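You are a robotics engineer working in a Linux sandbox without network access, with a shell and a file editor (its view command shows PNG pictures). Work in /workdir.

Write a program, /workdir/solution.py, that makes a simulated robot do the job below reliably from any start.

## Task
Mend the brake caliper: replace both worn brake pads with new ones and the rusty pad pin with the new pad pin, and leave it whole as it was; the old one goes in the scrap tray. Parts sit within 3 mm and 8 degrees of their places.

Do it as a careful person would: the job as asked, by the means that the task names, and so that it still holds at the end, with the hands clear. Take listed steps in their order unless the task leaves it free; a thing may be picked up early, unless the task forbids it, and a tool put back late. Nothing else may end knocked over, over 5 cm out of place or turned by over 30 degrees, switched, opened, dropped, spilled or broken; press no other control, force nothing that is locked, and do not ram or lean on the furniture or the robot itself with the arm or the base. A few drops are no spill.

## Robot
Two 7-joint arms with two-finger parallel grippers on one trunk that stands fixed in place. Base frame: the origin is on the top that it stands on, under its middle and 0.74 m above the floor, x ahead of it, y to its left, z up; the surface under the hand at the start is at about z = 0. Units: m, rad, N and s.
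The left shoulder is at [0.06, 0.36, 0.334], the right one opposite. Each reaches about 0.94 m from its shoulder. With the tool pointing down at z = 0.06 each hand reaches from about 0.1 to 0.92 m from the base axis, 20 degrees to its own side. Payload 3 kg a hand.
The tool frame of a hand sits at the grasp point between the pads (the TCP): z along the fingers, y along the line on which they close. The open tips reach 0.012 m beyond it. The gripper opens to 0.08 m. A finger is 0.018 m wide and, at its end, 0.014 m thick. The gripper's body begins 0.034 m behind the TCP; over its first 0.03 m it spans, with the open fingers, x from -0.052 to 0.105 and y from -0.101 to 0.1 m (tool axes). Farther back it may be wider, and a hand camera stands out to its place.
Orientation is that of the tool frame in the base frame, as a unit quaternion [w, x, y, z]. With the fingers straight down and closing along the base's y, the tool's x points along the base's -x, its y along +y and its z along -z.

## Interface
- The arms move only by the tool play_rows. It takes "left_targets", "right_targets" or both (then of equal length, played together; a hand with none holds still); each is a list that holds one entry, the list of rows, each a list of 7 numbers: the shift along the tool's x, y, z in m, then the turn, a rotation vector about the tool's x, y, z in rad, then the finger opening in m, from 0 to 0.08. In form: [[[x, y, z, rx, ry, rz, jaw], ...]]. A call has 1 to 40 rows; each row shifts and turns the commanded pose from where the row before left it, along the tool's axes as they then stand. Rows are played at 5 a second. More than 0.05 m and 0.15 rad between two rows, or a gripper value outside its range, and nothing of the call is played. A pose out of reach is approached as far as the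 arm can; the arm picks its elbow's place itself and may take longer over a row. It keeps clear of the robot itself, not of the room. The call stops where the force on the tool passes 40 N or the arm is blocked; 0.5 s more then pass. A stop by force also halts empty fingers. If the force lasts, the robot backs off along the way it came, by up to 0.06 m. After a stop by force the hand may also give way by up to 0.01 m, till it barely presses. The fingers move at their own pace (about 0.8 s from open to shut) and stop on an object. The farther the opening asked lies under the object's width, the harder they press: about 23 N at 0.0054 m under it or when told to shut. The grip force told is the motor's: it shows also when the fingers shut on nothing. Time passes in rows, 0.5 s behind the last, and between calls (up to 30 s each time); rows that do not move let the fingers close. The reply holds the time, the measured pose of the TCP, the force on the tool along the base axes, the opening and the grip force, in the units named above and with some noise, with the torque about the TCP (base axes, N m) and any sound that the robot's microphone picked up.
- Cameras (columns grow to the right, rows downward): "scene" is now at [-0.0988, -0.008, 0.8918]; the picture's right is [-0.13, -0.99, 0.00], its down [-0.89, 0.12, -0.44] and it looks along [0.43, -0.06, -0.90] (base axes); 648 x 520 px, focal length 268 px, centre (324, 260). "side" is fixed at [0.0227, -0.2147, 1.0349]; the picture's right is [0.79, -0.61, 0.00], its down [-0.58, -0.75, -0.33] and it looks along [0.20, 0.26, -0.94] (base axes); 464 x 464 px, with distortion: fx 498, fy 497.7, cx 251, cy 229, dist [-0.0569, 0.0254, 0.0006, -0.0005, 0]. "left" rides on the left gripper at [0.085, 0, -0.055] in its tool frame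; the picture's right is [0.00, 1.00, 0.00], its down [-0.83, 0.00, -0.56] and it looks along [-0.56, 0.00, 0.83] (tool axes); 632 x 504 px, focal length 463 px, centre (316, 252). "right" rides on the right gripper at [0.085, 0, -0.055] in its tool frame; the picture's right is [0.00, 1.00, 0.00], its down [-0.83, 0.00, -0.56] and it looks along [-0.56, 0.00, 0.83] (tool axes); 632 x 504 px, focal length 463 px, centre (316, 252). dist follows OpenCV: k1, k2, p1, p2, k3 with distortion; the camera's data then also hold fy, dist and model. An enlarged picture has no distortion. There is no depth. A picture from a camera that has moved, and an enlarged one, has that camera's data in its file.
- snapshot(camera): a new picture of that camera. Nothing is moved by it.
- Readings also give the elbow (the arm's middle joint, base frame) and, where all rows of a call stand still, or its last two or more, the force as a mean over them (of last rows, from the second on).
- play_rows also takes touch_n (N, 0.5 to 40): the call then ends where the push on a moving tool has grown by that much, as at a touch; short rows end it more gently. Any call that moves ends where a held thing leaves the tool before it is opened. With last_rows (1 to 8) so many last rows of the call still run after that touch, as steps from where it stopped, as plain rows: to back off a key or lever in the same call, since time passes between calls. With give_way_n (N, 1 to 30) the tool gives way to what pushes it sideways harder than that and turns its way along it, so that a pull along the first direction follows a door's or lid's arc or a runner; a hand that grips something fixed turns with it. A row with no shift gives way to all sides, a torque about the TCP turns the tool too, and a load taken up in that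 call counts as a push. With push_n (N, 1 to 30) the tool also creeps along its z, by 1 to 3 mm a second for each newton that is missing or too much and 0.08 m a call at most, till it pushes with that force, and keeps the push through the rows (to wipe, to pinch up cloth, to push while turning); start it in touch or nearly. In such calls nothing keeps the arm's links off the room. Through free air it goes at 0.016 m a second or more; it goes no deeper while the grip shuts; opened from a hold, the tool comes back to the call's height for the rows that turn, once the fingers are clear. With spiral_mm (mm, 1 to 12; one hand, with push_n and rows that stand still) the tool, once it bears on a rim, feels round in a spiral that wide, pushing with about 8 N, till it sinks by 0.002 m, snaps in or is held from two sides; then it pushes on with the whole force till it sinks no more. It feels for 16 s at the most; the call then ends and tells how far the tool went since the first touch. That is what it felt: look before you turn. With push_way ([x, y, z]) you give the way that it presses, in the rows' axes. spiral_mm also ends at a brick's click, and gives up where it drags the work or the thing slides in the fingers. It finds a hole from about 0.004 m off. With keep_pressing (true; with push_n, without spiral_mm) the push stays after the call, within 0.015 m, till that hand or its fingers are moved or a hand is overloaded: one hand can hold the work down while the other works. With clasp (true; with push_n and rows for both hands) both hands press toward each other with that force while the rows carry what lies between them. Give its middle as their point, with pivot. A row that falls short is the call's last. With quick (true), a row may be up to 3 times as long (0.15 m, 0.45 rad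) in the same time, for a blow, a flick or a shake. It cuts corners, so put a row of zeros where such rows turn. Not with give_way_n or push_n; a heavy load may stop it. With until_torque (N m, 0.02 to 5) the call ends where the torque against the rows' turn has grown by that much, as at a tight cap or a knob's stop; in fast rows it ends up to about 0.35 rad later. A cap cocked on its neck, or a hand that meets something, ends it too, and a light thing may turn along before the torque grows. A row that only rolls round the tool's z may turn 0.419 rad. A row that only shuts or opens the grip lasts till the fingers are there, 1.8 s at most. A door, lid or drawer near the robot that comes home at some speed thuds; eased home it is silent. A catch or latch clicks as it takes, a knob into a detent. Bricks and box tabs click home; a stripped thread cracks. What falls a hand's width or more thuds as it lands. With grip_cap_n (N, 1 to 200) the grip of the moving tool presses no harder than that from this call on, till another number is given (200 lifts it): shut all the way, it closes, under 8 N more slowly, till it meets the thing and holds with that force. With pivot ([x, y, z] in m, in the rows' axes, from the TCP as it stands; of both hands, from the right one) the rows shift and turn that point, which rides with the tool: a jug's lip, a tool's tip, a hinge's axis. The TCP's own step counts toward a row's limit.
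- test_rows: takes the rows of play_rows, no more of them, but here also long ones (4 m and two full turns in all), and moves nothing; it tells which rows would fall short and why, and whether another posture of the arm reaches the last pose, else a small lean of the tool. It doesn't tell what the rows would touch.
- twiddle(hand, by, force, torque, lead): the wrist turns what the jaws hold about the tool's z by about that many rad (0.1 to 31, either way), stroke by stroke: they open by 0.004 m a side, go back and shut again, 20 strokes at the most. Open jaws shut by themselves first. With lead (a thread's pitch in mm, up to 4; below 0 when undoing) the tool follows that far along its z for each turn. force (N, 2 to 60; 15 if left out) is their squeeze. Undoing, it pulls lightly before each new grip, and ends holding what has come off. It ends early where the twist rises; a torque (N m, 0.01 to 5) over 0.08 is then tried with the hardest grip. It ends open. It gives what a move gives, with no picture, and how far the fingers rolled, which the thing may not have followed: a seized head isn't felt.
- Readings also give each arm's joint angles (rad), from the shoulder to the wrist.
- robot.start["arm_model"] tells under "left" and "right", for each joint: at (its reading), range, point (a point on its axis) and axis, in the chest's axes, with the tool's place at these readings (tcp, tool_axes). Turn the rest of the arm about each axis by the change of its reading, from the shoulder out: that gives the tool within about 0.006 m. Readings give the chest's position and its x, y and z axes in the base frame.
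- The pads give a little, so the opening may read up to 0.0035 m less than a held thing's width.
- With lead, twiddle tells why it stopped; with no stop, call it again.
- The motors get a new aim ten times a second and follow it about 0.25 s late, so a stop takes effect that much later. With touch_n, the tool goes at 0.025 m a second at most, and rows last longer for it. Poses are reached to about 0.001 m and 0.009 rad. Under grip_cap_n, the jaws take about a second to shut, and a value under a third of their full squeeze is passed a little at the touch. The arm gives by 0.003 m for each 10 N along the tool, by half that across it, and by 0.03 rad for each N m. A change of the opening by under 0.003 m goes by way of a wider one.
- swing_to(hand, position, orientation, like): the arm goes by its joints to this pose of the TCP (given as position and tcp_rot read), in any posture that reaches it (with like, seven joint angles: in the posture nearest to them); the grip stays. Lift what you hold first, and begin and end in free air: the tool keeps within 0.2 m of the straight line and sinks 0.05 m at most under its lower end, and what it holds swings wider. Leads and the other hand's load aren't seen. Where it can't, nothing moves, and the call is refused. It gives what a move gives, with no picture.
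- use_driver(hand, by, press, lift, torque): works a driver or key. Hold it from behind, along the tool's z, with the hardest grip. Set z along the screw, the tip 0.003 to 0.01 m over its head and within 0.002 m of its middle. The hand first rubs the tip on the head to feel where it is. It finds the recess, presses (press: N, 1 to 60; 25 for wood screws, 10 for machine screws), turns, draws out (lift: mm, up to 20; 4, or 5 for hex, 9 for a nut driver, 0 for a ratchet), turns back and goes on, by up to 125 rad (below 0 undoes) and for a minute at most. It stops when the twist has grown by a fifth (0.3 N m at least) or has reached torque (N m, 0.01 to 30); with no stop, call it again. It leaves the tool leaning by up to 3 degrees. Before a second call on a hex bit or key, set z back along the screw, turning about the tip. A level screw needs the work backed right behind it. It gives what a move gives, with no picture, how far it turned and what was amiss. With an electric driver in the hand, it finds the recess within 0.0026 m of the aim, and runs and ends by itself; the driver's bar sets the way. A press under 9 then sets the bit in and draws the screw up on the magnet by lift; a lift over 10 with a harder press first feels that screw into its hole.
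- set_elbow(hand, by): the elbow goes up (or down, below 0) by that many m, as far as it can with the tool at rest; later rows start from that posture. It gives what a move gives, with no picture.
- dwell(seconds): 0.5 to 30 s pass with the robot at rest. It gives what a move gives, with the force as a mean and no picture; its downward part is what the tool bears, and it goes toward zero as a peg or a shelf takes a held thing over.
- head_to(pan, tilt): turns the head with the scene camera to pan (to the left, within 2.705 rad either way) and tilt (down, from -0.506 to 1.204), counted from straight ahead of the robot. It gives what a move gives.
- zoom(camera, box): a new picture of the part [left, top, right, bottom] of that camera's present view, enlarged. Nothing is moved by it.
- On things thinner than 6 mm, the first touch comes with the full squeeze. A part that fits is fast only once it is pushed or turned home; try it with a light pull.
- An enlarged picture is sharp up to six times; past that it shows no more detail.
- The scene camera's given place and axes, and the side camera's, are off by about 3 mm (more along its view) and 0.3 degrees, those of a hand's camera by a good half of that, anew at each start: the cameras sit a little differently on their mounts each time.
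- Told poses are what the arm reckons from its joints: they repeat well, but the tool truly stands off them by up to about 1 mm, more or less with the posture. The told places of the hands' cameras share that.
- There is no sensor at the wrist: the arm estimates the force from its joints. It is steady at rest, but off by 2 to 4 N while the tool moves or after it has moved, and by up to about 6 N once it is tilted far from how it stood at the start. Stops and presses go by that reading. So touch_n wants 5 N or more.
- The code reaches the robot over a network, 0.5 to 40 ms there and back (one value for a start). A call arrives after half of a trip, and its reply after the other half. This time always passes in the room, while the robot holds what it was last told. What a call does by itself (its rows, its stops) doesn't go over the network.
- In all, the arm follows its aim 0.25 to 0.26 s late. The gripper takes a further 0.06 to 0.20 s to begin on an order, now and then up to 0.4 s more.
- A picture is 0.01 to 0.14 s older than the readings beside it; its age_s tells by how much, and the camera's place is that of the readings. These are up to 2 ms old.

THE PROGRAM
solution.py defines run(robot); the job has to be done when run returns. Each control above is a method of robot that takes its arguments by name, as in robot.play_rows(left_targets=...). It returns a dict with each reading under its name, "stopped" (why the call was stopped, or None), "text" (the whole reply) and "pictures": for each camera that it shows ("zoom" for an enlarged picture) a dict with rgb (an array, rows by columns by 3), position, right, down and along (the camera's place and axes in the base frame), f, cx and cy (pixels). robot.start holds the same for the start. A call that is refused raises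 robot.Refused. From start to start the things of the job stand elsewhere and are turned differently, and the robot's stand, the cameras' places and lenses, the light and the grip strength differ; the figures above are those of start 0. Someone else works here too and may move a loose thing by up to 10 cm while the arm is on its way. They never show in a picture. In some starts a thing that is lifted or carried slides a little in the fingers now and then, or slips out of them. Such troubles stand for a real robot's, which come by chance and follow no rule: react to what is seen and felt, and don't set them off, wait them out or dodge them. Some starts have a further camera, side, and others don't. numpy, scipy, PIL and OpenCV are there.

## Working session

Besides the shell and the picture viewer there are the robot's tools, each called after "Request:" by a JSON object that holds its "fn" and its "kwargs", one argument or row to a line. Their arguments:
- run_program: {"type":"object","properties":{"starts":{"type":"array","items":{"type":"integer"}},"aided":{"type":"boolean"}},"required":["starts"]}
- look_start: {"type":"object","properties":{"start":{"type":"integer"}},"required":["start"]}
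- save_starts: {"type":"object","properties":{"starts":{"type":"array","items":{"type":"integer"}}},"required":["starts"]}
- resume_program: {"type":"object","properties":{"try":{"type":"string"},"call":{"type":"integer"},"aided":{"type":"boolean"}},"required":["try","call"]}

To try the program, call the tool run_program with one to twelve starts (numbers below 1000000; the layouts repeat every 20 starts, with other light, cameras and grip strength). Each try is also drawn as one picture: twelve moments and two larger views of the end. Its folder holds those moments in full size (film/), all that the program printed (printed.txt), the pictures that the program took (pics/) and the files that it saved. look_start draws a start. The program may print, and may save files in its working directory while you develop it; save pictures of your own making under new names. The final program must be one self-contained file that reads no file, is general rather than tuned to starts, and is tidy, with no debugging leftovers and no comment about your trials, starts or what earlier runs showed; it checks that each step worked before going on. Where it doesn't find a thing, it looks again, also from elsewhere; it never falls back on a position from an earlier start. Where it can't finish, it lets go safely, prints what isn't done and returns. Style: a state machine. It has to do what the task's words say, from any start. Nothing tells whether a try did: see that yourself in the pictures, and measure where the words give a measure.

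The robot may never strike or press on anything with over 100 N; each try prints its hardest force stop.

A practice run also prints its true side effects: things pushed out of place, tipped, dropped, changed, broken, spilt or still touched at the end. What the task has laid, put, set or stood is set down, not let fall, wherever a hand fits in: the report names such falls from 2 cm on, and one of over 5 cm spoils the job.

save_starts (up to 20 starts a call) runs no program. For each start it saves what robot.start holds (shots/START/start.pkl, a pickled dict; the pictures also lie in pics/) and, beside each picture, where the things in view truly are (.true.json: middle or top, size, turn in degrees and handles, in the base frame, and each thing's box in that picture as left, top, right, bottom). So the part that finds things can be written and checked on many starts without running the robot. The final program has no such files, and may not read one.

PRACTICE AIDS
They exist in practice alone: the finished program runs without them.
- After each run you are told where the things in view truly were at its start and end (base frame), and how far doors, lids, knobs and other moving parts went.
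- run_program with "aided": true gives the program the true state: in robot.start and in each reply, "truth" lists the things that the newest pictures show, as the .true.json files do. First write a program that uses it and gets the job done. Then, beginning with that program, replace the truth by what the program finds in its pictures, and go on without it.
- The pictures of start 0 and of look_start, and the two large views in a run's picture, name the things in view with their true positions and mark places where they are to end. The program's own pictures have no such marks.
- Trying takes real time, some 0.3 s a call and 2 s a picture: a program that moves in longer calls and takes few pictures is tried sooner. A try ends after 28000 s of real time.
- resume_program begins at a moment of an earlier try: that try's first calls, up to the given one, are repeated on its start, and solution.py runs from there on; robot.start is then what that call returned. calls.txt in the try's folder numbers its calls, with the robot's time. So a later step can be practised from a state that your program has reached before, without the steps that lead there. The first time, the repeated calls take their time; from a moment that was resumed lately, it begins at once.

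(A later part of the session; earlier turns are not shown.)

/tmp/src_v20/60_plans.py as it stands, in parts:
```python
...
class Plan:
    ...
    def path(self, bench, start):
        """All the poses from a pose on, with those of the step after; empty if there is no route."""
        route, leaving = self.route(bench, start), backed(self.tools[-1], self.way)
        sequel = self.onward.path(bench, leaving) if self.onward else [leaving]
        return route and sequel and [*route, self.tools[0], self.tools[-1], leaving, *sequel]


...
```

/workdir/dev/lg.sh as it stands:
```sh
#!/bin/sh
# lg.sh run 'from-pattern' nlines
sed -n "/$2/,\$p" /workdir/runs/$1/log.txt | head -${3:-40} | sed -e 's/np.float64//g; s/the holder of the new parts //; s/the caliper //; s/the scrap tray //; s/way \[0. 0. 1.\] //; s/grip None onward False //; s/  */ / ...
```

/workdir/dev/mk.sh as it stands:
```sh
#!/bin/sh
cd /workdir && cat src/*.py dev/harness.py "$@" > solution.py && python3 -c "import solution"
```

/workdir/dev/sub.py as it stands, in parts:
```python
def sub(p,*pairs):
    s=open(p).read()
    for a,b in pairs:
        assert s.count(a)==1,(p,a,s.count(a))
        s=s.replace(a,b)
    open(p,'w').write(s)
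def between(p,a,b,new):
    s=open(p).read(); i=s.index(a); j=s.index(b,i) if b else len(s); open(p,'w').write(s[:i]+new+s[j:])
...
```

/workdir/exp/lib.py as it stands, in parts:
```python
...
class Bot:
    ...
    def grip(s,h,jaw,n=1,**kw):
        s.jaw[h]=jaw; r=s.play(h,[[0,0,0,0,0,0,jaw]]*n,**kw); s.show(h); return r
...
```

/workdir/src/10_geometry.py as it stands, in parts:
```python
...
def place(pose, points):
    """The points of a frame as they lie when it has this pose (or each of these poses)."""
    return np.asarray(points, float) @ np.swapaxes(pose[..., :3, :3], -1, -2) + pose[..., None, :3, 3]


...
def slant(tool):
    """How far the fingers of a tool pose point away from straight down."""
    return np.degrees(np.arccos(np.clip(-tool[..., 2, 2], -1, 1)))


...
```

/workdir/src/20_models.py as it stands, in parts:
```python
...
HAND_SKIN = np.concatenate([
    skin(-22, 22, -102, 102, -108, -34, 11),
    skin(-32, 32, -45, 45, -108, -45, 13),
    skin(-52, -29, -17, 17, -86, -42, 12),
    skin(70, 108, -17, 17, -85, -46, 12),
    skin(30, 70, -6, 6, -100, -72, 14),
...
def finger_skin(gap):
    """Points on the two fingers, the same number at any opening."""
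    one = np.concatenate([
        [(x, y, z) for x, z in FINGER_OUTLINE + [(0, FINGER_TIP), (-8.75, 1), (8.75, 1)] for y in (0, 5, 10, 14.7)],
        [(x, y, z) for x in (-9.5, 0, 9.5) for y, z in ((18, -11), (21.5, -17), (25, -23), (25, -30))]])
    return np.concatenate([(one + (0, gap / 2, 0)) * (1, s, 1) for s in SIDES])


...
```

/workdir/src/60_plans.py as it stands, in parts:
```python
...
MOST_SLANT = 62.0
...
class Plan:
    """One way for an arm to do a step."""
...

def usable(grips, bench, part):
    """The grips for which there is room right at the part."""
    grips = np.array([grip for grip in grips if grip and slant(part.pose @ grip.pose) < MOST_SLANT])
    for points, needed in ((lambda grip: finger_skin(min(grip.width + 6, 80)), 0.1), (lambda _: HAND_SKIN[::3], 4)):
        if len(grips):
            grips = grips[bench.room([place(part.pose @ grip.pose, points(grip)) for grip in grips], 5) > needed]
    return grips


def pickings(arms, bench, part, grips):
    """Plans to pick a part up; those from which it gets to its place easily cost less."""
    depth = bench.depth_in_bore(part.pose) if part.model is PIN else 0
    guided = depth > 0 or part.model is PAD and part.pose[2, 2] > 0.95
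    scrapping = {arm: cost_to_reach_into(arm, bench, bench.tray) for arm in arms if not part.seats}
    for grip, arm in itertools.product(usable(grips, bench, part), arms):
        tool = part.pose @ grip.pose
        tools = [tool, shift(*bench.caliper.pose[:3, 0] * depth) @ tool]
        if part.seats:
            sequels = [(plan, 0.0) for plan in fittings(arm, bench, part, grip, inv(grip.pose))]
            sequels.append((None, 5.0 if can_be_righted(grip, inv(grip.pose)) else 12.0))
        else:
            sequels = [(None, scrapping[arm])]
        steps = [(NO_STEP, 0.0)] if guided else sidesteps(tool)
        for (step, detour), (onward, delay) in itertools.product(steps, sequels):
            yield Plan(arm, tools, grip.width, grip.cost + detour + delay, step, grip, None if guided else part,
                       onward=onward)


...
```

```bash
cd /workdir && dev/lg.sh 029_start1 'SURVEY' 220 190
```

```text
[0s call 0] SURVEY the rusty pin
 calibrate right fingers False w 0.55 m 0.56 v 0.93 pic [0] d [0.6 -2.6 -1. 0. -0. -0. ] at [387.8 -421.8 437. ]
 calibrate left fingers False w 0.59 m 0.59 v 1.00 pic [1] d [-1. -1.5 2.4 -0. -0. 0. ] at [534. -28.9 374.2]
 plan right cost 3.5+0.0 at [378.2 -2.6 612.2] head -180 slant 29 roll -99 strain 0.0 route 0.3 step 0 tests 1
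 hunt_fixture CALIPER True w 0.47 m 0.47 v 1.00 pic [4] d [0. -0.2 0.6 0. -0. -0.1] at [283.8 -92. 182.8] cpu 3.6
 hunt_fixture HOLDER True w 0.51 m 0.51 v 1.00 pic [6] d [-0.1 0.1 0.3 0. -0. 0.1] at [151.5 -188.7 1.2] cpu 1.6
 hunt_fixture TRAY True w 0.68 m 0.68 v 1.00 pic [8] d [0.2 0.6 -1. -0. 0. -0. ] at [317.4 61.8 -0.9] cpu 1.1
 plan right cost 2.5+0.0 at [395.4 -2.6 624.1] head -180 slant 17 roll -94 strain 0.0 route 0.3 step 0 tests 1
 hunt_fixture the leaflet LEAFLET True w 0.51 m 0.53 v 0.86 pic [10] d [1.9 0.7 -2.1 -0.4 0.1 0. ] at [481. -153. -2.2] cpu 0.4
 plan right cost 2.4+0.0 at [395.4 -2.6 624.1] head -180 slant 17 roll -94 strain 0.0 route 0.3 step 0 tests 1
 hunt_fixture the wire rack RACK True w 0.72 m 0.72 v 1.00 pic [12] d [0.2 0.3 -1.2 -0. 0.1 -0. ] at [542.6 179.9 -1.7] cpu 1.0
[29s call 31] TAKE_STOCK the rusty pin
 plan right cost 2.2+0.0 at [329.5 -94.6 311. ] head -180 slant 30 roll -78 strain 0.0 route 0.3 step 0 tests 1
 confirm CALIPER True w 0.44 m 0.44 v 1.00 pic [13] d [1.4 -0.3 -0.6 -0. 0. 0.1] at [284.5 -90.8 182.2]
[35s call 36] APPROACH the rusty pin
 plan left cost 0.0+0.0 at [263.5 -169.3 189.7] head 75 slant 0 roll 9 strain 0.0 route 0.3 step 0 grip (12.0, 0, True) onward False tests 1 cpu 2.1
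 confirm CALIPER True w 0.56 m 0.59 v 0.72 pic [14] d [-1.2 -0.1 -0.8 -0. 0. -0.1] at [284.7 -89.6 181.4]
[55s call 44] GRASP the rusty pin
 l 59.1 {'touch_n': 12.0} p [276.3 -120.6 189.1] F [0.5 -1.3 0.9] gap 23.9 0.1 []
 l 60.2 G p [276.2 -120.6 189.1] F [0.2 -1.2 0.8] gap 10.5 36.3 []
[60s call 47] DRAW_OUT the rusty pin
 l 63.8 {'touch_n': 30.0} p [261.9 -176. 188.8] F [1. -2. 0.8] gap 10.5 36.3 ['heard: pop']
 see_load [9.5 -0. -8.2 0.2 0. -179.8] PIN True w 0.77 m 0.79 v 0.83 pic [15] d [0.5 -0.1 -0.4 0. 0.4 0.1] at [264. -167.6 292.7]
[67s call 52] SCRAP the rusty pin
 plan left cost 0.0+0.0 at [342. 96.5 17.6] head -179 slant 0 roll 90 strain 0.0 route 0.3 step 0 tests 1 cpu 0.3
 see_load [9.5 -0. -8.2 0.2 0. -179.9] PIN True w 0.74 m 0.76 v 0.83 pic [17] d [-0.2 0. 0.2 0. 0.4 -0.1] at [331.9 96.4 44. ]
 l 79.4 {'touch_n': 12.0} p [342.7 96.2 18.1] F [-1. -0.1 5.4] gap 10.5 35.8 []
 l 81.2 G p [342.8 96.1 18.1] F [-0.4 -0.6 1.4] gap 24.5 0.1 []
 plan left cost 2.4+0.0 at [360.7 60.2 308.6] head 148 slant 29 roll 54 strain 0.0 route 0.3 step 0 tests 1 cpu 0.2
 hunt_fixture TRAY True w 0.77 m 0.77 v 1.00 pic [19] d [-0.1 0.2 0.4 0. 0. -0. ] at [318.5 65.3 -0.4] cpu 0.4
 confirm the rusty pin PIN True w 0.74 m 0.74 v 1.00 pic [20] d [0.5 -2.5 -1.4 0.2 -0.4 0.2] at [333.8 97.2 8.2]
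[88s call 69] APPROACH the first worn pad
 plan left cost 0.0+0.0 at [282.8 -96.9 196.9] head 75 slant 0 roll 4 strain 0.0 route 0.3 step 0 grip (22.0, (0.0), True) onward False tests 1 cpu 1.7
 confirm CALIPER True w 0.62 m 0.63 v 0.87 pic [21] d [-0.1 0.2 0.2 0. -0. 0. ] at [284.9 -89.5 181.6]
 confirm the first worn pad PAD True w 0.66 m 0.70 v 0.69 pic [22] d [0. 0. 0.4 0.1 -1. 0.1] at [282.5 -98.7 182. ]
[95s call 75] GRASP the first worn pad
 l 99.6 {'touch_n': 12.0} p [282.4 -97.1 197.2] F [0.9 -1. 1.2] gap 34.0 0.1 []
 l 100.5 G p [282.9 -97.1 197.2] F [1.2 -1.1 1.2] gap 21.6 35.5 []
[100s call 78] DRAW_OUT the first worn pad
 l 103.4 {'touch_n': 30.0} p [283.1 -96.8 237.4] F [-0.4 -1.1 -0.5] gap 21.6 36.4 []
 see_load [-1.2 0. -15.1 -0.4 0.8 -179.7] PAD True w 0.59 m 0.60 v 0.98 pic [23] d [-0.2 0. 0.1 -0.3 -0.4 0.1] at [282.6 -98.3 284.7]
[105s call 83] SCRAP the first worn pad
 plan left cost 2.3+0.3 at [280.7 62.3 28.2] head 91 slant 20 roll -69 strain 0.0 route 0.3 step 0 tests 1 cpu 1.2
 see_load [-1.2 0. -15. -0.7 0.9 -179.7] PAD True w 0.58 m 0.58 v 0.98 pic [25] d [0. 0. 0.1 -0.1 -0.2 -0. ] at [281.6 23. 81.1]
 l 116.0 {'touch_n': 12.0} p [282.1 29.8 62.9] F [0.3 -0.9 5.1] gap 21.6 36.2 []
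 l 117.2 {'grip_cap_n': 6.0} p [281.7 29.9 62.4] F [1. -0.5 6.5] gap 21.8 8.2 []
 l 121.2 G p [281.5 63.3 29.1] F [1.1 -2.4 1.2] gap 33.9 0.1 []
 plan left cost 2.2+0.0 at [321.8 42.3 310.8] head 89 slant 26 roll 14 strain 0.0 route 0.3 step 0 tests 1
 hunt_fixture TRAY True w 0.76 m 0.76 v 1.00 pic [27] d [0. -0.2 0.4 -0. -0. 0. ] at [318.6 64.5 -0.7] cpu 0.4
 confirm the first worn pad PAD True w 0.65 m 0.65 v 1.00 pic [28] d [-1.4 0.7 -0.4 0.4 0.8 1.9] at [281.6 52.9 8.8]
[128s call 102] APPROACH the second worn pad
 plan left cost 0.0+0.0 at [286.9 -82.3 197.1] head 75 slant 0 roll 3 strain 0.0 route 0.3 step 0 grip (22.0, (0.0), True) onward False tests 1 cpu 1.7
 confirm CALIPER True w 0.64 m 0.64 v 0.98 pic [29] d [-0. -0.1 -0. -0. -0. -0. ] at [284.8 -89.5 181.6]
 confirm the second worn pad PAD True w 0.66 m 0.72 v 0.57 pic [30] d [-0.1 -0. 0.3 -0. 0.7 -0.1] at [287.3 -80.4 181.9]
[134s call 108] GRASP the second worn pad
 l 137.7 {'touch_n': 12.0} p [286.7 -82.8 197.2] F [0.4 -0.4 1.2] gap 33.7 0.1 []
 l 138.6 G p [286.7 -82.8 197.3] F [0.4 -0.6 1.5] gap 21.6 36.1 []
[139s call 111] DRAW_OUT the second worn pad
 l 141.4 {'touch_n': 30.0} p [286.4 -83. 237.3] F [0.9 -1. -0.4] gap 21.6 36.5 []
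 see_load [2.7 -0.1 -15.3 -0.4 -0.1 -0.1] PAD True w 0.65 m 0.65 v 0.98 pic [31] d [-0. -0.1 0.1 -0.1 -0.2 0.1] at [287.3 -80.1 284.4]
[143s call 116] SCRAP the second worn pad
 plan left cost 1.3+0.2 at [356.8 65.1 27.5] head -89 slant 20 roll 119 strain 0.4 route 0.4 step 0 tests 1 cpu 0.7
 see_load [2.8 -0.2 -15.2 -0.3 -0.1 -0.2] PAD True w 0.67 m 0.67 v 0.96 pic [33] d [0.2 -0. 0.1 0. 0.1 -0.1] at [357.2 23.5 80.7]
 l 159.5 {'touch_n': 12.0} p [357.5 31.9 62.5] F [-0.7 -2.4 6.1] gap 21.6 36.0 []
 l 160.8 {'grip_cap_n': 6.0} p [357.7 32.2 62.3] F [1.5 -1.5 4.6] gap 21.8 8.3 []
 l 164.6 G p [356.3 66.5 28.2] F [0.8 -1.7 0.8] gap 33.9 0.1 []
 plan left cost 2.7+0.0 at [347.3 125.1 304. ] head -121 slant 35 roll 115 strain 0.0 route 0.3 step 0 tests 1
 hunt_fixture TRAY True w 0.76 m 0.76 v 1.00 pic [35] d [-0. 0.1 0.2 -0. 0. 0. ] at [318.1 65.2 -0.7] cpu 0.4
 confirm the second worn pad PAD True w 0.64 m 0.64 v 1.00 pic [36] d [-1.3 -0.2 0.7 0.9 -1.9 0.1] at [356.2 56.7 8.9]
[171s call 135] APPROACH the first new pad
 plan left cost 0.3+0.0 at [183.3 -204.9 72.6] head -71 slant 0 roll -129 strain 0.2 route 0.4 step 0 grip (22.0, (0.0), True) onward True tests 1 cpu 0.7
 confirm HOLDER True w 0.58 m 0.63 v 0.62 pic [37] d [-2. 1.5 -0.8 -0. 0. 0. ] at [152.3 -186.4 0.4]
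 confirm the first new pad PAD True w 0.74 m 0.76 v 0.78 pic [38] d [0.3 0.3 1.6 -0.1 0.6 -0.2] at [185.1 -204.7 57.9]
[186s call 142] GRASP the first new pad
 l 190.2 {'touch_n': 12.0} p [184.6 -202.6 73. ] F [0.5 -1.1 1.1] gap 34.4 0.0 []
 l 191.3 G p [184.6 -202.6 73. ] F [0.5 -1.1 1.3] gap 21.6 35.7 []
[191s call 145] DRAW_OUT the first new pad
 l 194.1 {'touch_n': 30.0} p [183.7 -202.3 112.7] F [0.6 -1.1 -0.9] gap 21.6 36.4 []
 see_load [2.4 -0. -14.8 0.2 0.1 0.3] PAD True w 0.65 m 0.65 v 0.96 pic [39] d [0.1 0.1 1. -0.1 0.2 0.2] at [185.7 -204. 285. ]
[197s call 150] FIT_PAD the first new pad
 plan left cost 0.0+0.0 at [286.6 -82.6 196.4] head 75 slant 0 roll 3 strain 0.0 route 0.3 step 0 tests 1
 confirm CALIPER True w 0.60 m 0.62 v 0.82 pic [40] d [0. 0.2 -0.3 0. 0. -0. ] at [285. -89.6 181.3]
 see_load [2.2 -0. -15. 0.2 0. 0.3] PAD True w 0.69 m 0.69 v 0.98 pic [41] d [-0.2 0. -0.1 0. -0.1 0.1] at [287.5 -81. 255.8]
 l 212.8 {'touch_n': 14.0} p [287.1 -82.5 196.7] F [-2.8 -0.2 3.2] gap 21.6 36.2 []
 l 214.1 G p [287. -82.5 196.7] F [0.3 -1. 1.2] gap 33.6 0.1 []
 plan left cost 2.4+0.0 at [283.6 -134.9 307.1] head 90 slant 30 roll 24 strain 0.1 route 0.3 step 0 tests 1 cpu 0.2
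 hunt_fixture CALIPER True w 0.53 m 0.53 v 1.00 pic [43] d [0. 0. 0.3 0. -0. -0. ] at [284.9 -90. 182. ] cpu 0.8
 confirm the first new pad PAD True w 0.57 m 0.57 v 1.00 pic [44] d [-0.4 -0.6 0.6 -0.3 0.4 -0. ] at [287.9 -81.3 183.2]
[220s call 169] APPROACH the second new pad
 plan left cost 8.1+0.1 at [168.8 -157.1 76.8] head -161 slant 0 roll 142 strain 3.0 route 0.3 step 0 grip (4, 4, True) onward True tests 1 cpu 0.8
 confirm HOLDER True w 0.61 m 0.63 v 0.73 pic [45] d [-0.8 -0.4 -0.4 -0. 0. -0.1] at [151.6 -185.7 0. ]
 confirm the second new pad PAD True w 0.76 m 0.76 v 1.00 pic [46] d [-0. 0.2 0.6 0.2 0.3 0.4] at [168.4 -156.4 57.4]
[229s call 175] GRASP the second new pad
 l 233.3 {'touch_n': 12.0} p [168.6 -156.9 77.8] F [0.4 -1.5 0.8] gap 16.4 0.1 []
 l 234.2 G p [168.8 -156.9 77.9] F [0.4 -2.1 0.7] gap 3.6 35.8 []
[234s call 178] DRAW_OUT the second new pad
 l 237.0 {'touch_n': 30.0} p [168.6 -156.9 116.9] F [0.9 -1.7 -0.9] gap 3.6 36.3 []
 see_load [0.3 -0.1 -20. -0.1 -0. 90.1] PAD True w 0.80 m 0.81 v 0.93 pic [47] d [0.4 -0.2 0.9 0.3 -0. 0. ] at [168.2 -156.6 280.3]
[240s call 183] FIT_PAD the second new pad
 plan left cost 3.0+0.0 at [282.6 -99.3 214.1] head 165 slant 0 roll 94 strain 0.0 route 0.3 step 0 tests 1
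 confirm CALIPER True w 0.52 m 0.54 v 0.83 pic [48] d [-0.2 -0.9 -0.5 -0. 0. 0.2] at [284.1 -89.5 181.5]
 see_load [0.1 -0.1 -20.1 -0.1 -0.1 90.1] PAD True w 0.76 m 0.76 v 0.94 pic [49] d [-0. 0.3 -0.3 -0.2 -0. 0.1] at [283. -98.9 268.6]
 l 251.2 {'touch_n': 14.0} p [281.3 -99.5 212.2] F [0.2 -1.8 0.3] gap 3.6 36.2 []
 l 252.7 G p [281.3 -99.5 212.3] F [0.1 -1.7 1.2] gap 15.7 0.0 []
 plan left cost 2.4+0.0 at [322.6 -113.4 307.1] head 150 slant 30 roll 71 strain 0.0 route 0.3 step 0 tests 1 cpu 0.2
 hunt_fixture CALIPER True w 0.48 m 0.48 v 1.00 pic [51] d [-0. -0. 0.3 -0. -0. -0. ] at [284.3 -89.7 182.3] cpu 0.8
 confirm the second new pad PAD True w 0.62 m 0.62 v 1.00 pic [52] d [0.2 0.6 0.4 0.1 -0.2 0.2] at [282.4 -99.3 183.2]
[259s call 202] APPROACH the new pin
 plan left cost 2.0+2.6 at [123.6 -221.7 33.8] head 108 slant 15 roll 66 strain 0.3 route 0.3 step 0 grip (12.0, 0, True) onward True tests 1 cpu 1.7
 confirm HOLDER True w 0.59 m 0.65 v 0.58 pic [53] d [-0.5 1.2 0.2 0. 0. 0. ] at [152.7 -184.8 0.2]
 confirm the new pin PIN True w 0.74 m 0.74 v 1.00 pic [54] d [0.5 -0.1 -0.6 -0.1 -0.1 0.2] at [122.1 -213.6 26.1]
[268s call 208] GRASP the new pin
 l 271.9 {'touch_n': 12.0} p [125.1 -220.3 33.1] F [0.1 -1.9 0.1] gap 23.8 0.1 []
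 l 272.9 G p [125. -220.4 33.2] F [-0.1 -2.2 0.3] gap 17.5 35.8 []
 l 274.0 G p [125. -220.4 33.1] F [0.3 -2. 0. ] gap 24.5 0.0 []
!! GRASP, the new pin: the fingers did not close on it as they should
[274s call 212] SEARCH the new pin
 plan left cost 2.7+0.0 at [179.4 -199.7 310.1] head -179 slant 27 roll 111 strain 0.0 route 0.5 step 0 tests 1
 hunt_fixture HOLDER True w 0.72 m 0.72 v 1.00 pic [56] d [0.1 0. -0.1 -0. -0. -0. ] at [153.3 -185.3 0.2] cpu 0.5
 plan left cost 2.3+0.0 at [361.5 63.6 308.5] head 148 slant 29 roll 53 strain 0.0 route 0.3 step 0 tests 1 cpu 0.2
 hunt_fixture TRAY True w 0.76 m 0.76 v 1.00 pic [58] d [-0. 0.2 0.3 0. 0. 0. ] at [318.8 64.9 -0.6] cpu 0.4
 plan left cost 2.6+0.0 at [188.9 -200.3 384.2] head 180 slant 34 roll 111 strain 0.0 route 0.3 step 0 tests 1
 hunt_part the new pin PIN True w 0.68 m 0.68 v 1.00 pic [60] d [-0.4 -3.1 -1.4 -0.9 1. 0.8] at [122.6 -213.5 25.9] cpu 2.4
 plan left cost 2.7+0.0 at [198. -174.8 337.4] head -26 slant 16 roll -85 strain 0.0 route 0.5 step 0 tests 1 cpu 0.2
 find_part the new pin true [[118, -199, 27]] PIN True w 0.73 m 0.74 v 0.92 pic [65] d [0.6 -1.3 -3.2 -0.2 2.9 -0.3] at [121.4 -214.6 22.9] cpu 2.7
[306s call 240] APPROACH the new pin
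 plan left cost 3.9+2.5 at [124.9 -223.8 32.8] head 108 slant 14 roll 64 strain 0.6 route 0.3 step 0 grip (12.0, 2, True) onward True tests 1 cpu 1.3
 confirm HOLDER True w 0.60 m 0.66 v 0.57 pic [66] d [-0.9 -0.1 0.1 0. 0. 0. ] at [153. -184.5 0.3]
 confirm the new pin PIN True w 0.73 m 0.73 v 1.00 pic [67] d [0.4 0.7 1.5 -0. -1.7 0.3] at [122.3 -214. 25.6]
[315s call 246] GRASP the new pin
 l 319.0 {'touch_n': 12.0} p [125.3 -222.8 34.9] F [0.6 -1.7 -0.2] gap 23.9 0.0 []
 l 320.1 G p [125.3 -222.8 35. ] F [0.6 -1.7 0. ] gap 10.6 36.1 []
[320s call 249] DRAW_OUT the new pin
 l 322.9 {'touch_n': 30.0} p [125.9 -223.6 74.5] F [1.3 -1.6 0.3] gap 10.6 36.3 []
 see_load [11.6 -0. -5.5 24.4 -0. -178.2] PIN True w 0.72 m 0.74 v 0.87 pic [68] d [-0.4 0.1 1. -0. 0.7 0.1] at [122.3 -214.5 292. ]
[327s call 254] FIT_PIN the new pin
 plan left cost 1.0+2.6 at [275.6 -121.7 190.7] head 75 slant 16 roll -9 strain 0.0 route 0.3 step 0 tests 1
 confirm CALIPER True w 0.49 m 0.56 v 0.46 pic [69] d [-0.7 0.5 -1. -0. 0. 0.2] at [285. -89.2 181.3]
 see_load [11.6 -0. -5.6 24.4 -0. -178.2] PIN True w 0.74 m 0.76 v 0.87 pic [70] d [-0. -0. -0.1 -0. 0. 0. ] at [263.8 -168.2 181.3]
 l 339.1 {'touch_n': 10} p [266. -158.9 189.8] F [0.9 -2.3 0.9] gap 10.6 35.6 []
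 l 341.6 {'touch_n': 15} p [271.2 -139.2 190. ] F [-1.4 -11.2 -1.5] gap 10.6 35.7 []
 l 343.8 {'touch_n': 15} p [273.5 -131.1 190. ] F [-1.2 -10.6 -0.6] gap 10.6 36.5 []
 l 347.1 {'touch_n': 26.0} p [276.3 -120.3 190.1] F [-1.8 -18.4 -2.3] gap 10.6 36.1 ['heard: snap']
 l 348.4 G p [276.2 -120.3 190. ] F [0.3 -2. 0.2] gap 23.7 0.0 []
 plan left cost 2.6+0.0 at [261.1 -127.7 307.1] head 60 slant 30 roll 3 strain 0.0 route 0.3 step 0 tests 1 cpu 0.2
 hunt_fixture CALIPER True w 0.46 m 0.46 v 1.00 pic [72] d [-0. 0. 0.2 0. 0. -0.1] at [284.9 -90.3 181.8] cpu 0.8
 confirm the new pin PIN True w 0.66 m 0.75 v 0.49 pic [73] d [-0.6 0.2 -1.6 0. -0.3 0.1] at [278.9 -111.7 180.4]
[356s call 280] INSPECT the new pin
 plan left cost 2.0+0.0 at [260.9 -128.8 307.1] head 60 slant 30 roll 3 strain 0.0 route 0.3 step 0 tests 1
 hunt_fixture CALIPER True w 0.45 m 0.45 v 1.00 pic [75] d [-0. -0. 0.3 0. -0. 0. ] at [284.7 -90. 181.8] cpu 0.7
 confirm the first new pad PAD True w 0.51 m 0.52 v 0.84 pic [76] d [0.1 -0. 0.1 0.3 -0.2 -0. ] at [287.7 -81.3 183. ]
 confirm the second new pad PAD True w 0.65 m 0.66 v 0.96 pic [77] d [-0. 0. 0.3 -0. -0.1 -0. ] at [282.8 -99.5 183. ]
 confirm the new pin PIN True w 0.67 m 0.75 v 0.51 pic [78] d [-0. -0. -0.5 0. 0.2 -0.1] at [278.8 -111.4 180. ]
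 plan left cost 1.8+0.0 at [299.8 48.8 310.7] head 61 slant 26 roll -6 strain 0.0 route 0.3 step 0 tests 1
 hunt_fixture TRAY True w 0.78 m 0.78 v 1.00 pic [80] d [-0. 0.1 0.4 -0. 0. 0. ] at [318.9 64.4 -0.4] cpu 0.4
 confirm the rusty pin PIN True w 0.75 m 0.75 v 1.00 pic [81] d [-0.1 -0. -0.3 0. -0.1 0. ] at [334.1 96.3 8. ]
 confirm the first worn pad PAD True w 0.66 m 0.66 v 1.00 pic [82] d [-0.5 -0. -0.1 0.1 -0.5 0.1] at [281.9 52.8 8.6]
 confirm the second worn pad PAD True w 0.67 m 0.67 v 1.00 pic [83] d [-0.8 0. -0.2 -0.1 -1.9 0.2] at [357. 55.6 8.4]
[364s call 298] LEAVE the new pin
!! Done: the new pads and the new pin are in the caliper, the old ones in the scrap tray.
```

```bash
cd /workdir && cat dev/sub.py && python3 - <<'E'
import sys; sys.path.insert(0,'dev')
from sub import *
between(P,'def usable(','def pickings(','''def usable(grips, bench, part):
    """The grips for which there is room right at the part, each with the risk that the fingers snag as they close."""
    def room(points, *apart):
        if not len(grips):
            return np.zeros(0)
        return bench.room([place(part.pose @ grip.pose, points(grip)) for grip in grips], 5, *apart)

    grips = np.array([grip for grip in grips if grip and slant(part.pose @ grip.pose) < MOST_SLANT])
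    grips = grips[room(lambda grip: finger_skin(min(grip.width + 6, 80))) > 0.1]
    grips = grips[room(lambda _: HAND_SKIN[::3]) > 4]
    wide, shut = room(lambda grip: finger_skin(grip.width + 12), part), room(lambda grip: finger_skin(grip.width), part)
    return zip(grips, 3 * np.maximum(np.minimum(wide, 1.5) - shut, 0))


''')
sub(P,('for grip, arm in itertools.product(usable(grips, bench, part), arms):','for (grip, risk), arm in itertools.product(usable(grips, bench, part), arms):'),
('''            yield Plan(arm, tools, grip.width, grip.cost + detour + delay, step, grip, None if guided else part,
                       onward=onward)''','''            yield Plan(arm, tools, grip.width, grip.cost + risk + detour + delay, step, grip, None if guided else part,
                       onward=onward)'''))
E
dev/mk.sh; cat dev/t5.py; grep -n "def usable" -A16 src/60_plans.py; time python3 dev/t5.py 1 0
```

```text
def sub(p,*pairs):
    s=open(p).read()
    for a,b in pairs:
        assert s.count(a)==1,(p,a,s.count(a))
        s=s.replace(a,b)
    open(p,'w').write(s)
def between(p,a,b,new):
    s=open(p).read(); i=s.index(a); j=s.index(b,i) if b else len(s); open(p,'w').write(s[:i]+new+s[j:])
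A='/workdir/src/40_arm.py'; P='/workdir/src/60_plans.py'; J='/workdir/src/70_job.py'; B='/workdir/src/50_bench.py'; M='/workdir/src/20_models.py'; G='/workdir/src/10_geometry.py'; V='/workdir/src/30_vision.py'; H='/workdir/dev/harness.py'
exec(open('/workdir/dev/mc.py').read())
for s in map(int,sys.argv[1:]):
    out=[]; t=time.time()
    for k in range(6):
        B=b=bench_of(s,k); out.append(desc(*best(b,picks(b,b.parts[k]))))
    print(s,*out,f'{time.time()-t:.0f}s',flush=True)
176:def usable(grips, bench, part):
177-    """The grips for which there is room right at the part, each with the risk that the fingers snag as they close."""
178-    def room(points, *apart):
179-        if not len(grips):
180-            return np.zeros(0)
181-        return bench.room([place(part.pose @ grip.pose, points(grip)) for grip in grips], 5, *apart)
182-
183-    grips = np.array([grip for grip in grips if grip and slant(part.pose @ grip.pose) < MOST_SLANT])
184-    grips = grips[room(lambda grip: finger_skin(min(grip.width + 6, 80))) > 0.1]
185-    grips = grips[room(lambda _: HAND_SKIN[::3]) > 4]
186-    wide, shut = room(lambda grip: finger_skin(grip.width + 12), part), room(lambda grip: finger_skin(grip.width), part)
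187-    return zip(grips, 3 * np.maximum(np.minimum(wide, 1.5) - shut, 0))
188-
189-
190-def pickings(arms, bench, part, grips):
191-    """Plans to pick a part up; those from which it gets to its place easily cost less."""
192-    depth = bench.depth_in_bore(part.pose) if part.model is PIN else 0
1 l2.1/s0w12/k0.0 l1.3/s0w22/k0.0 l1.3/s0w22/k0.0 l1.9/s0w22+/k0.0 l14.2/s0w4+/k4.5 l10.8/s15w12+/k3.1 10s
0 l5.5/s0w12/k0.0 r2.3/s0w22/k0.0 r1.6/s0w22/k0.0 l1.7/s0w22+/k0.1 l2.4/s0w22+/k0.6 l11.0/s15w12+/k1.1 7s
real	0m17.429s
user	0m18.548s
sys	0m0.131s
```

Request:
{"fn": "run_program", "kwargs": {
  "starts": [10,11,12,13],
  "aided": true
}}

```text
start 10: the program ran to its end; ended at 319 s after 261 calls; force stops 0; side effects: none; picture: runs/030_start10/film.png
truly, at the start (base frame, m): new brake pad middle [0.312, -0.253, 0.044], turned -111.0 degrees; new brake pad middle [0.329, -0.207, 0.044], turned -111.0 degrees; new pad pin middle [0.261, -0.209, 0.027], turned 15.0 degrees; worn brake pad middle [0.283, -0.047, 0.168], turned -105.0 degrees; worn brake pad middle [0.287, -0.033, 0.168], turned 75.0 degrees; rusty pad pin middle [0.283, -0.046, 0.181], turned -105.0 degrees; scrap tray top [0.237, 0.166, 0.004], turned -114.0 degrees; pad holder middle [0.297, -0.221, 0.014], turned -111.0 degrees; brake leaflet middle [0.599, -0.121, 0.133], turned -87.0 degrees
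truly, at the end (base frame, m): new brake pad middle [0.283, -0.046, 0.168], turned -105.0 degrees; new brake pad middle [0.286, -0.033, 0.168], turned 75.0 degrees; new pad pin middle [0.283, -0.046, 0.181], turned -54.0 degrees; worn brake pad middle [0.262, 0.128, 0.009], turned 65.0 degrees; worn brake pad middle [0.194, 0.16, 0.009], turned 163.0 degrees; rusty pad pin middle [0.252, 0.197, 0.009], turned 49.0 degrees; scrap tray top [0.237, 0.166, 0.004], turned -114.0 degrees
Done: the new pads and the new pin are in the caliper, the old ones in the scrap tray.

start 11: the program ran to its end; ended at 724 s after 645 calls; force stops 0; side effects: none; picture: runs/030_start11/film.png
truly, at the start (base frame, m): new brake pad middle [0.168, -0.064, 0.044], turned -105.0 degrees; new brake pad middle [0.181, -0.016, 0.044], turned -105.0 degrees; new pad pin middle [0.114, -0.026, 0.027], turned 21.0 degrees; worn brake pad middle [0.283, 0.053, 0.168], turned -105.0 degrees; worn brake pad middle [0.287, 0.067, 0.168], turned 75.0 degrees; rusty pad pin middle [0.283, 0.054, 0.181], turned -105.0 degrees; scrap tray top [0.192, 0.198, 0.004], turned -70.0 degrees; brake leaflet middle [0.481, -0.048, 0.133], turned -96.0 degrees
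truly, at the end (base frame, m): new brake pad middle [0.283, 0.053, 0.168], turned -105.0 degrees; new brake pad middle [0.287, 0.067, 0.168], turned 75.0 degrees; new pad pin middle [0.283, 0.054, 0.181], turned -15.0 degrees; worn brake pad middle [0.164, 0.161, 0.009], turned 111.0 degrees; worn brake pad middle [0.227, 0.208, 0.009], turned 65.0 degrees; rusty pad pin middle [0.18, 0.232, 0.009], turned -174.0 degrees; scrap tray top [0.192, 0.198, 0.004], turned -70.0 degrees
FIT_PIN, the new pin: its tip missed the bore
FIT_PIN, the new pin: its tip missed the bore
FIT_PIN, the new pin: its tip missed the bore
Done: the new pads and the new pin are in the caliper, the old ones in the scrap tray.

start 12: the program ran to its end; ended at 589 s after 501 calls; force stops 0; side effects: none; picture: runs/030_start12/film.png
truly, at the start (base frame, m): new brake pad middle [0.255, -0.153, 0.044], turned -124.0 degrees; new brake pad middle [0.283, -0.112, 0.044], turned -124.0 degrees; new pad pin middle [0.216, -0.098, 0.027], turned 1.0 degrees; worn brake pad middle [0.283, 0.053, 0.168], turned -105.0 degrees; worn brake pad middle [0.287, 0.067, 0.168], turned 75.0 degrees; rusty pad pin middle [0.283, 0.054, 0.181], turned -105.0 degrees; scrap tray top [0.24, 0.222, 0.004], turned -69.0 degrees; brake leaflet middle [0.501, 0.05, 0.133], turned -84.0 degrees
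truly, at the end (base frame, m): new brake pad middle [0.283, 0.054, 0.168], turned -105.0 degrees; new brake pad middle [0.287, 0.067, 0.168], turned 75.0 degrees; new pad pin middle [0.283, 0.054, 0.181], turned -15.0 degrees; worn brake pad middle [0.284, 0.218, 0.009], turned 22.0 degrees; worn brake pad middle [0.203, 0.21, 0.009], turned 5.0 degrees; rusty pad pin middle [0.258, 0.277, 0.009], turned -62.0 degrees; scrap tray top [0.24, 0.225, 0.004], turned -68.0 degrees
FIT_PAD, the second new pad: it caught on its way into the caliper
DRAW_OUT, the new pin: it slipped out of the fingers
FIT_PIN, the new pin: it slipped out of the fingers
APPROACH, the new pin: no hand has room for it
Done: the new pads and the new pin are in the caliper, the old ones in the scrap tray.

start 13: the program ran to its end; ended at 359 s after 268 calls; force stops 0; side effects: none; picture: runs/030_start13/film.png
truly, at the start (base frame, m): new brake pad middle [0.348, -0.205, 0.044], turned -68.0 degrees; new brake pad middle [0.329, -0.159, 0.044], turned -68.0 degrees; new pad pin middle [0.281, -0.206, 0.027], turned 59.0 degrees; worn brake pad middle [0.283, -0.047, 0.168], turned -105.0 degrees; worn brake pad middle [0.287, -0.033, 0.168], turned 75.0 degrees; rusty pad pin middle [0.283, -0.046, 0.181], turned -105.0 degrees; scrap tray top [0.295, 0.118, 0.004], turned -86.0 degrees; brake leaflet middle [0.555, -0.061, 0.133], turned -97.0 degrees; pad holder middle [0.315, -0.191, 0.014], turned -68.0 degrees
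truly, at the end (base frame, m): new brake pad middle [0.287, -0.033, 0.168], turned 75.0 degrees; new brake pad middle [0.284, -0.047, 0.168], turned -105.0 degrees; new pad pin middle [0.283, -0.046, 0.181], turned -144.0 degrees; worn brake pad middle [0.255, 0.138, 0.012], turned 4.0 degrees; worn brake pad middle [0.334, 0.096, 0.009], turned 95.0 degrees; rusty pad pin middle [0.292, 0.151, 0.009], turned 78.0 degrees; scrap tray top [0.295, 0.118, 0.004], turned -86.0 degrees
Done: the new pads and the new pin are in the caliper, the old ones in the scrap tray.
```

```bash
cd /workdir; dev/lg.sh 030_start11 'APPROACH the new pin' 150 170 | grep -v "hunt_fixture\|plan .* slant [23]. roll" | head -100
```

```text
[300s call 213] APPROACH the new pin
 confirm HOLDER True w 0.48 m 0.58 v 0.36 pic [53] d [-0.1 1.1 -0.7 0. 0. 0.1] at [151.7 -33.9 -0. ]
 confirm the new pin PIN True w 0.61 m 0.62 v 0.95 pic [54] d [0.1 -1.2 -0.7 -0.1 -0.5 0.4] at [109.4 -40.4 25.8]
[309s call 219] GRASP the new pin
 r 313.5 {'touch_n': 12.0} p [116.4 -26.4 32.5] F [0.1 1.4 1. ] gap 75.9 0.0 []
 r 315.0 G p [116.5 -26.5 32.4] F [0.3 1.4 1. ] gap 61.8 43.9 []
[315s call 222] DRAW_OUT the new pin
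 r 317.9 {'touch_n': 30.0} p [116.4 -26.4 72.3] F [-1.3 2.4 1.4] gap 61.8 43.4 []
 see_load [0.5 -15.5 -6.8 -1.2 -1.1 -91.2] PIN True w 0.65 m 0.66 v 0.91 pic [55] d [-0.2 0.6 -0.4 -0. 2.5 0.9] at [109.7 -40.8 292.4]
[322s call 227] FIT_PIN the new pin
 no plan; tests 0
[322s call 227] SET_ASIDE the new pin
 plan right cost 3.6+0.0 at [269.7 -89.1 13.1] head -90 slant 0 roll -7 strain 0.1 route 0.3 step 0 tests 1 cpu 1.1
 see_load [1. -15.6 -8.6 -1.1 -1. -90.2] PIN True w 0.78 m 0.79 v 0.91 pic [56] d [-0. 0.6 -1.7 0.6 0.2 1. ] at [254.7 -90.4 38.9]
 r 334.1 {'touch_n': 12.0} p [270.3 -89. 14.7] F [-0.7 -0.1 9.8] gap 61.8 43.8 []
 r 335.9 G p [270. -89.2 14.9] F [-0.7 0.6 0.8] gap 75.9 0.1 []
[339s call 236] SEARCH the new pin
 hunt_part the new pin False
 hunt_part the new pin False
 find_part the new pin true [[270, -89, 5]] PIN False w 0.40 m 0.44 v 0.61 pic [72] d [3.6 3.1 -7.4 7.3 -9.1 -2.8] at [202.6 -28.1 14.5] cpu 5.5
 plan right cost 3.0+0.0 at [440.6 -111.9 381.6] head 146 slant 40 roll -98 strain 0.0 route 0.3 step 0 tests 1 cpu 0.5
 hunt_part the new pin False
 hunt_part the new pin False
 find_part the new pin true [[270, -89, 5]] PIN False w 0.41 m 0.43 v 0.79 pic [84] d [4.4 -0. -3.6 5.4 -10.9 1.9] at [163.9 -55.3 19. ] cpu 6.4
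 hunt_part the new pin PIN True w 0.49 m 0.49 v 1.00 pic [87] d [-2.6 -0.3 10.7 3.1 2.8 0.4] at [271.9 58.4 201.3] cpu 2.9
 hunt_part the new pin PIN True w 0.52 m 0.52 v 1.00 pic [92] d [-2.7 -0.2 2.6 1.4 1.2 0.3] at [270.3 58.9 203. ] cpu 3.4
 plan right cost 0.7+0.0 at [238.4 56.1 357.4] head 180 slant 4 roll -114 strain 0.0 route 0.3 step 0 tests 1
 plan right cost 0.2+0.0 at [238. 55.8 356.7] head 180 slant 3 roll -114 strain 0.0 route 0.3 step 0 tests 1
 find_part the new pin true [[270, -89, 5]] PIN False w 0.36 m 0.37 v 0.82 pic [98] d [1. -3.6 -10.2 -1.9 -8.8 3.6] at [289.4 50. 190.8] cpu 6.7
 hunt_part the new pin False
 hunt_part the new pin False
 find_part the new pin true [[270, -89, 5]] PIN False w 0.39 m 0.41 v 0.75 pic [110] d [-0.7 -0. -2.4 -11.9 3. 0.6] at [166.8 -18.8 18.2] cpu 6.3
 hunt_part the new pin False
 hunt_part the new pin False
 find_part the new pin true [[270, -89, 5]] PIN False w 0.28 m 0.29 v 0.85 pic [122] d [7.6 2.3 -5.6 13.3 -8.3 -2.1] at [367.1 -234.3 15.7] cpu 5.1
 hunt_part the new pin False
 hunt_part the new pin False
 find_part the new pin true [[270, -89, 5]] PIN False w 0.17 m 0.17 v 1.00 pic [134] d [-0.1 0.4 3.1 -0.4 -10.8 -4.2] at [346.2 3.8 210.8] cpu 5.0
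 hunt_part the new pin PIN True w 0.48 m 0.53 v 0.57 pic [136] d [0.5 -3.6 0.1 1.5 2.2 -0.4] at [410.4 153.8 16.3] cpu 2.2
 hunt_part the new pin False
 plan right cost 2.8+0.0 at [386.9 219.3 337. ] head 64 slant 16 roll 131 strain 0.0 route 0.3 step 0 tests 1
 find_part the new pin true [[270, -89, 5]] PIN False w 0.41 m 0.41 v 1.00 pic [148] d [-2.5 6.8 3.8 -1.4 0.8 -6.7] at [226. -17.8 31.5] cpu 5.9
 hunt_part the new pin PIN True w 0.64 m 0.64 v 1.00 pic [150] d [-1.7 3.6 -2.6 2.6 0.3 -0.1] at [256. -89.5 3. ] cpu 2.5
 find_part the new pin true [[270, -89, 5]] PIN True w 0.59 m 0.59 v 1.00 pic [155] d [1. -1.2 -1.1 1. -0.2 0. ] at [255. -87.9 2.7] cpu 2.7
[461s call 397] APPROACH the new pin
 plan right cost 5.1+3.2 at [243.8 -87.5 12.8] head -2 slant 5 roll 90 strain 0.0 route 0.3 step 0 grip (12.0, 2, True) onward True tests 1 cpu 1.8
 confirm the new pin PIN True w 0.70 m 0.70 v 1.00 pic [156] d [0.6 0.4 2.2 1.3 -0.8 0. ] at [254.5 -88.2 5. ]
[472s call 402] GRASP the new pin
 r 476.3 {'touch_n': 12.0} p [242.5 -87.5 16.5] F [-0.3 2.2 2. ] gap 24.4 0.0 []
 r 477.4 G p [242.5 -87.4 16.6] F [-0.5 2. 1.6] gap 10.4 44.4 []
[477s call 405] DRAW_OUT the new pin
 r 480.3 {'touch_n': 30.0} p [242.4 -87.4 56.7] F [-1.1 1.1 1. ] gap 10.4 43.7 []
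 see_load [13.6 0. -9.2 1.7 -0. -179.8] PIN True w 0.72 m 0.73 v 0.87 pic [157] d [-0.7 -0.5 -0.6 0. 0.9 0.4] at [255.2 -88.6 288.9]
[484s call 410] FIT_PIN the new pin
 confirm CALIPER True w 0.44 m 0.47 v 0.65 pic [158] d [-0.6 -0.2 -0.9 -0. 0. 0.2] at [285.2 60.6 181.7]
 see_load [13.6 -0. -9.1 1.7 -0. -179.9] PIN True w 0.76 m 0.78 v 0.87 pic [159] d [-0. 0. 0.1 0. 0. -0.1] at [264.1 -19.6 181.4]
 r 497.9 {'touch_n': 10} p [262.1 -12.8 190.2] F [-0.6 0.8 0.8] gap 10.4 44.0 []
 r 500.4 {'touch_n': 15} p [267.7 7.4 189.7] F [-2. -7.4 2.3] gap 10.4 44.0 []
 r 502.6 {'touch_n': 15} p [269.8 15. 189.5] F [-2.3 -8.6 3.8] gap 10.4 43.9 []
 r 505.9 {'touch_n': 26.0} p [273.1 26.7 189.6] F [-6.2 -14.8 5.9] gap 10.4 44.4 ['heard: snap']
 r 507.3 G p [274.3 26.6 191.1] F [2. -0.5 5.7] gap 23.7 0.1 []
 confirm the new pin PIN True w 0.66 m 0.74 v 0.52 pic [162] d [-0.4 -0.2 -1.3 0. 2.5 0.7] at [279.6 38.2 180.2]
[514s call 436] INSPECT the new pin
 confirm the first new pad PAD True w 0.59 m 0.59 v 0.96 pic [165] d [0.1 0.1 0.4 -0.1 -0.7 0.1] at [282.5 50.4 183.8]
 confirm the second new pad PAD True w 0.46 m 0.47 v 0.85 pic [166] d [-0. 0. 0.3 0. 0.1 0. ] at [287.7 68.6 183.6]
 confirm the new pin PIN True w 0.66 m 0.73 v 0.55 pic [167] d [0.2 0. -0.5 0. 2.2 0. ] at [279.6 38.1 179.6]
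 confirm the rusty pin PIN True w 0.71 m 0.71 v 1.00 pic [170] d [0.1 -0. -0.5 -0.1 -0.1 0. ] at [176.8 217.4 8.5]
 confirm the first worn pad PAD True w 0.69 m 0.69 v 1.00 pic [171] d [-0.6 0. -0.1 -0. -0.6 0.2] at [159.2 173.7 8. ]
 confirm the second worn pad PAD True w 0.54 m 0.54 v 0.98 pic [172] d [-1.8 0.1 -0.1 -0.1 -1.3 -0.2] at [229.3 222.1 7.2]
[525s call 454] APPROACH the new pin
 plan left cost 0.3+0.2 at [264.2 -19.1 186.4] head 75 slant 4 roll 5 strain 0.0 route 0.3 step 0 grip (12.0, 0, True) onward True tests 1 cpu 1.0
 confirm CALIPER True w 0.47 m 0.48 v 0.84 pic [173] d [-1.1 -0.5 -0.9 -0. 0.1 0.4] at [285.1 61. 181.5]
[550s call 462] GRASP the new pin
 l 554.0 {'touch_n': 12.0} p [276.4 28.4 185.9] F [0.8 -1.1 0.4] gap 23.7 0.1 []
 l 555.2 G p [276.5 28.4 185.9] F [0.9 -0.3 0.9] gap 10.4 43.4 []
[555s call 465] DRAW_OUT the new pin
 l 558.8 {'touch_n': 30.0} p [262.6 -26.6 185.1] F [-0.9 -1.3 -0.3] gap 10.4 44.0 ['heard: pop']
 see_load [10.4 -0. -5.9 5.1 -0. 179.7] PIN True w 0.70 m 0.72 v 0.84 pic [174] d [0.4 -0.3 2.1 -0. -3.3 -0.2] at [265.2 -15.4 295. ]
[561s call 470] FIT_PIN the new pin
 plan left cost 0.2+0.0 at [276.4 27.9 186.8] head 75 slant 3 roll 0 strain 0.0 route 0.3 step 0 tests 1
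 confirm CALIPER True w 0.49 m 0.50 v 0.85 pic [175] d [0.1 0.1 0.2 -0. 0.1 0.1] at [285.2 60.9 181.8]
 see_load [10.3 -0. -5.9 5.2 -0. 179.8] PIN True w 0.73 m 0.75 v 0.84 pic [176] d [0.4 0. -0.3 0. -0.8 0.1] at [263.4 -19.4 179.4]
 l 573.8 {'touch_n': 10} p [266.5 -10.4 185.4] F [0.4 -1.1 2.6] gap 10.4 44.6 []
 l 576.3 {'touch_n': 15} p [271.6 9.2 186. ] F [-0.8 -8.5 -0.7] gap 10.4 43.8 []
 l 578.5 {'touch_n': 15} p [273.6 16.8 186.1] F [-0.7 -8.7 -1.9] gap 10.4 43.9 []
 l 581.8 {'touch_n': 26.0} p [276.7 28.5 186.2] F [-4.8 -13.9 -1. ] gap 10.4 43.7 ['heard: snap']
 l 583.1 G p [276.7 28.5 186.1] F [-0.9 0. -0.4] gap 24.4 0.0 []
 confirm the new pin PIN True w 0.65 m 0.73 v 0.54 pic [179] d [-0.6 0.1 -1.5 0.1 3.3 0.2] at [279.6 39.2 179.6]
[589s call 496] INSPECT the new pin
 confirm the first new pad PAD True w 0.59 m 0.59 v 0.96 pic [182] d [0.1 -0. -0. 0. 0.2 -0. ] at [282.2 51.2 183.4]
 confirm the second new pad PAD True w 0.49 m 0.50 v 0.83 pic [183] d [-0.1 -0. 0.3 -0.2 -0.1 -0.2] at [287.4 69.3 183.5]
 confirm the new pin PIN True w 0.63 m 0.70 v 0.56 pic [184] d [0.1 0. -0.3 0.1 1.1 0. ] at [279.5 38.9 179.3]
 confirm the rusty pin PIN True w 0.70 m 0.70 v 1.00 pic [187] d [-0.1 -0.1 0.1 -0. 0.2 0. ] at [176.3 217.8 8. ]
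 confirm the first worn pad PAD True w 0.70 m 0.70 v 0.99 pic [188] d [-0.5 -0.1 0.1 0. -0.6 0.1] at [158.8 174. 6.9]
 confirm the second worn pad PAD True w 0.52 m 0.52 v 0.98 pic [189] d [0.1 0.1 0.1 0. 0.4 -0.1] at [228.8 222.8 6.5]
[598s call 514] APPROACH the new pin
 plan left cost 0.3+0.2 at [264.2 -18.3 186.1] head 75 slant 4 roll 5 strain 0.0 route 0.3 step 0 grip (12.0, 0, True) onward True tests 1 cpu 1.0
 confirm CALIPER True w 0.49 m 0.50 v 0.85 pic [190] d [-0.3 0.1 -0.6 -0. 0.1 0.1] at [285.2 60.9 181.5]
[604s call 519] GRASP the new pin
 l 607.7 {'touch_n': 12.0} p [277.6 28.2 185.4] F [-1.4 -1.3 1.1] gap 23.7 0.0 []
```

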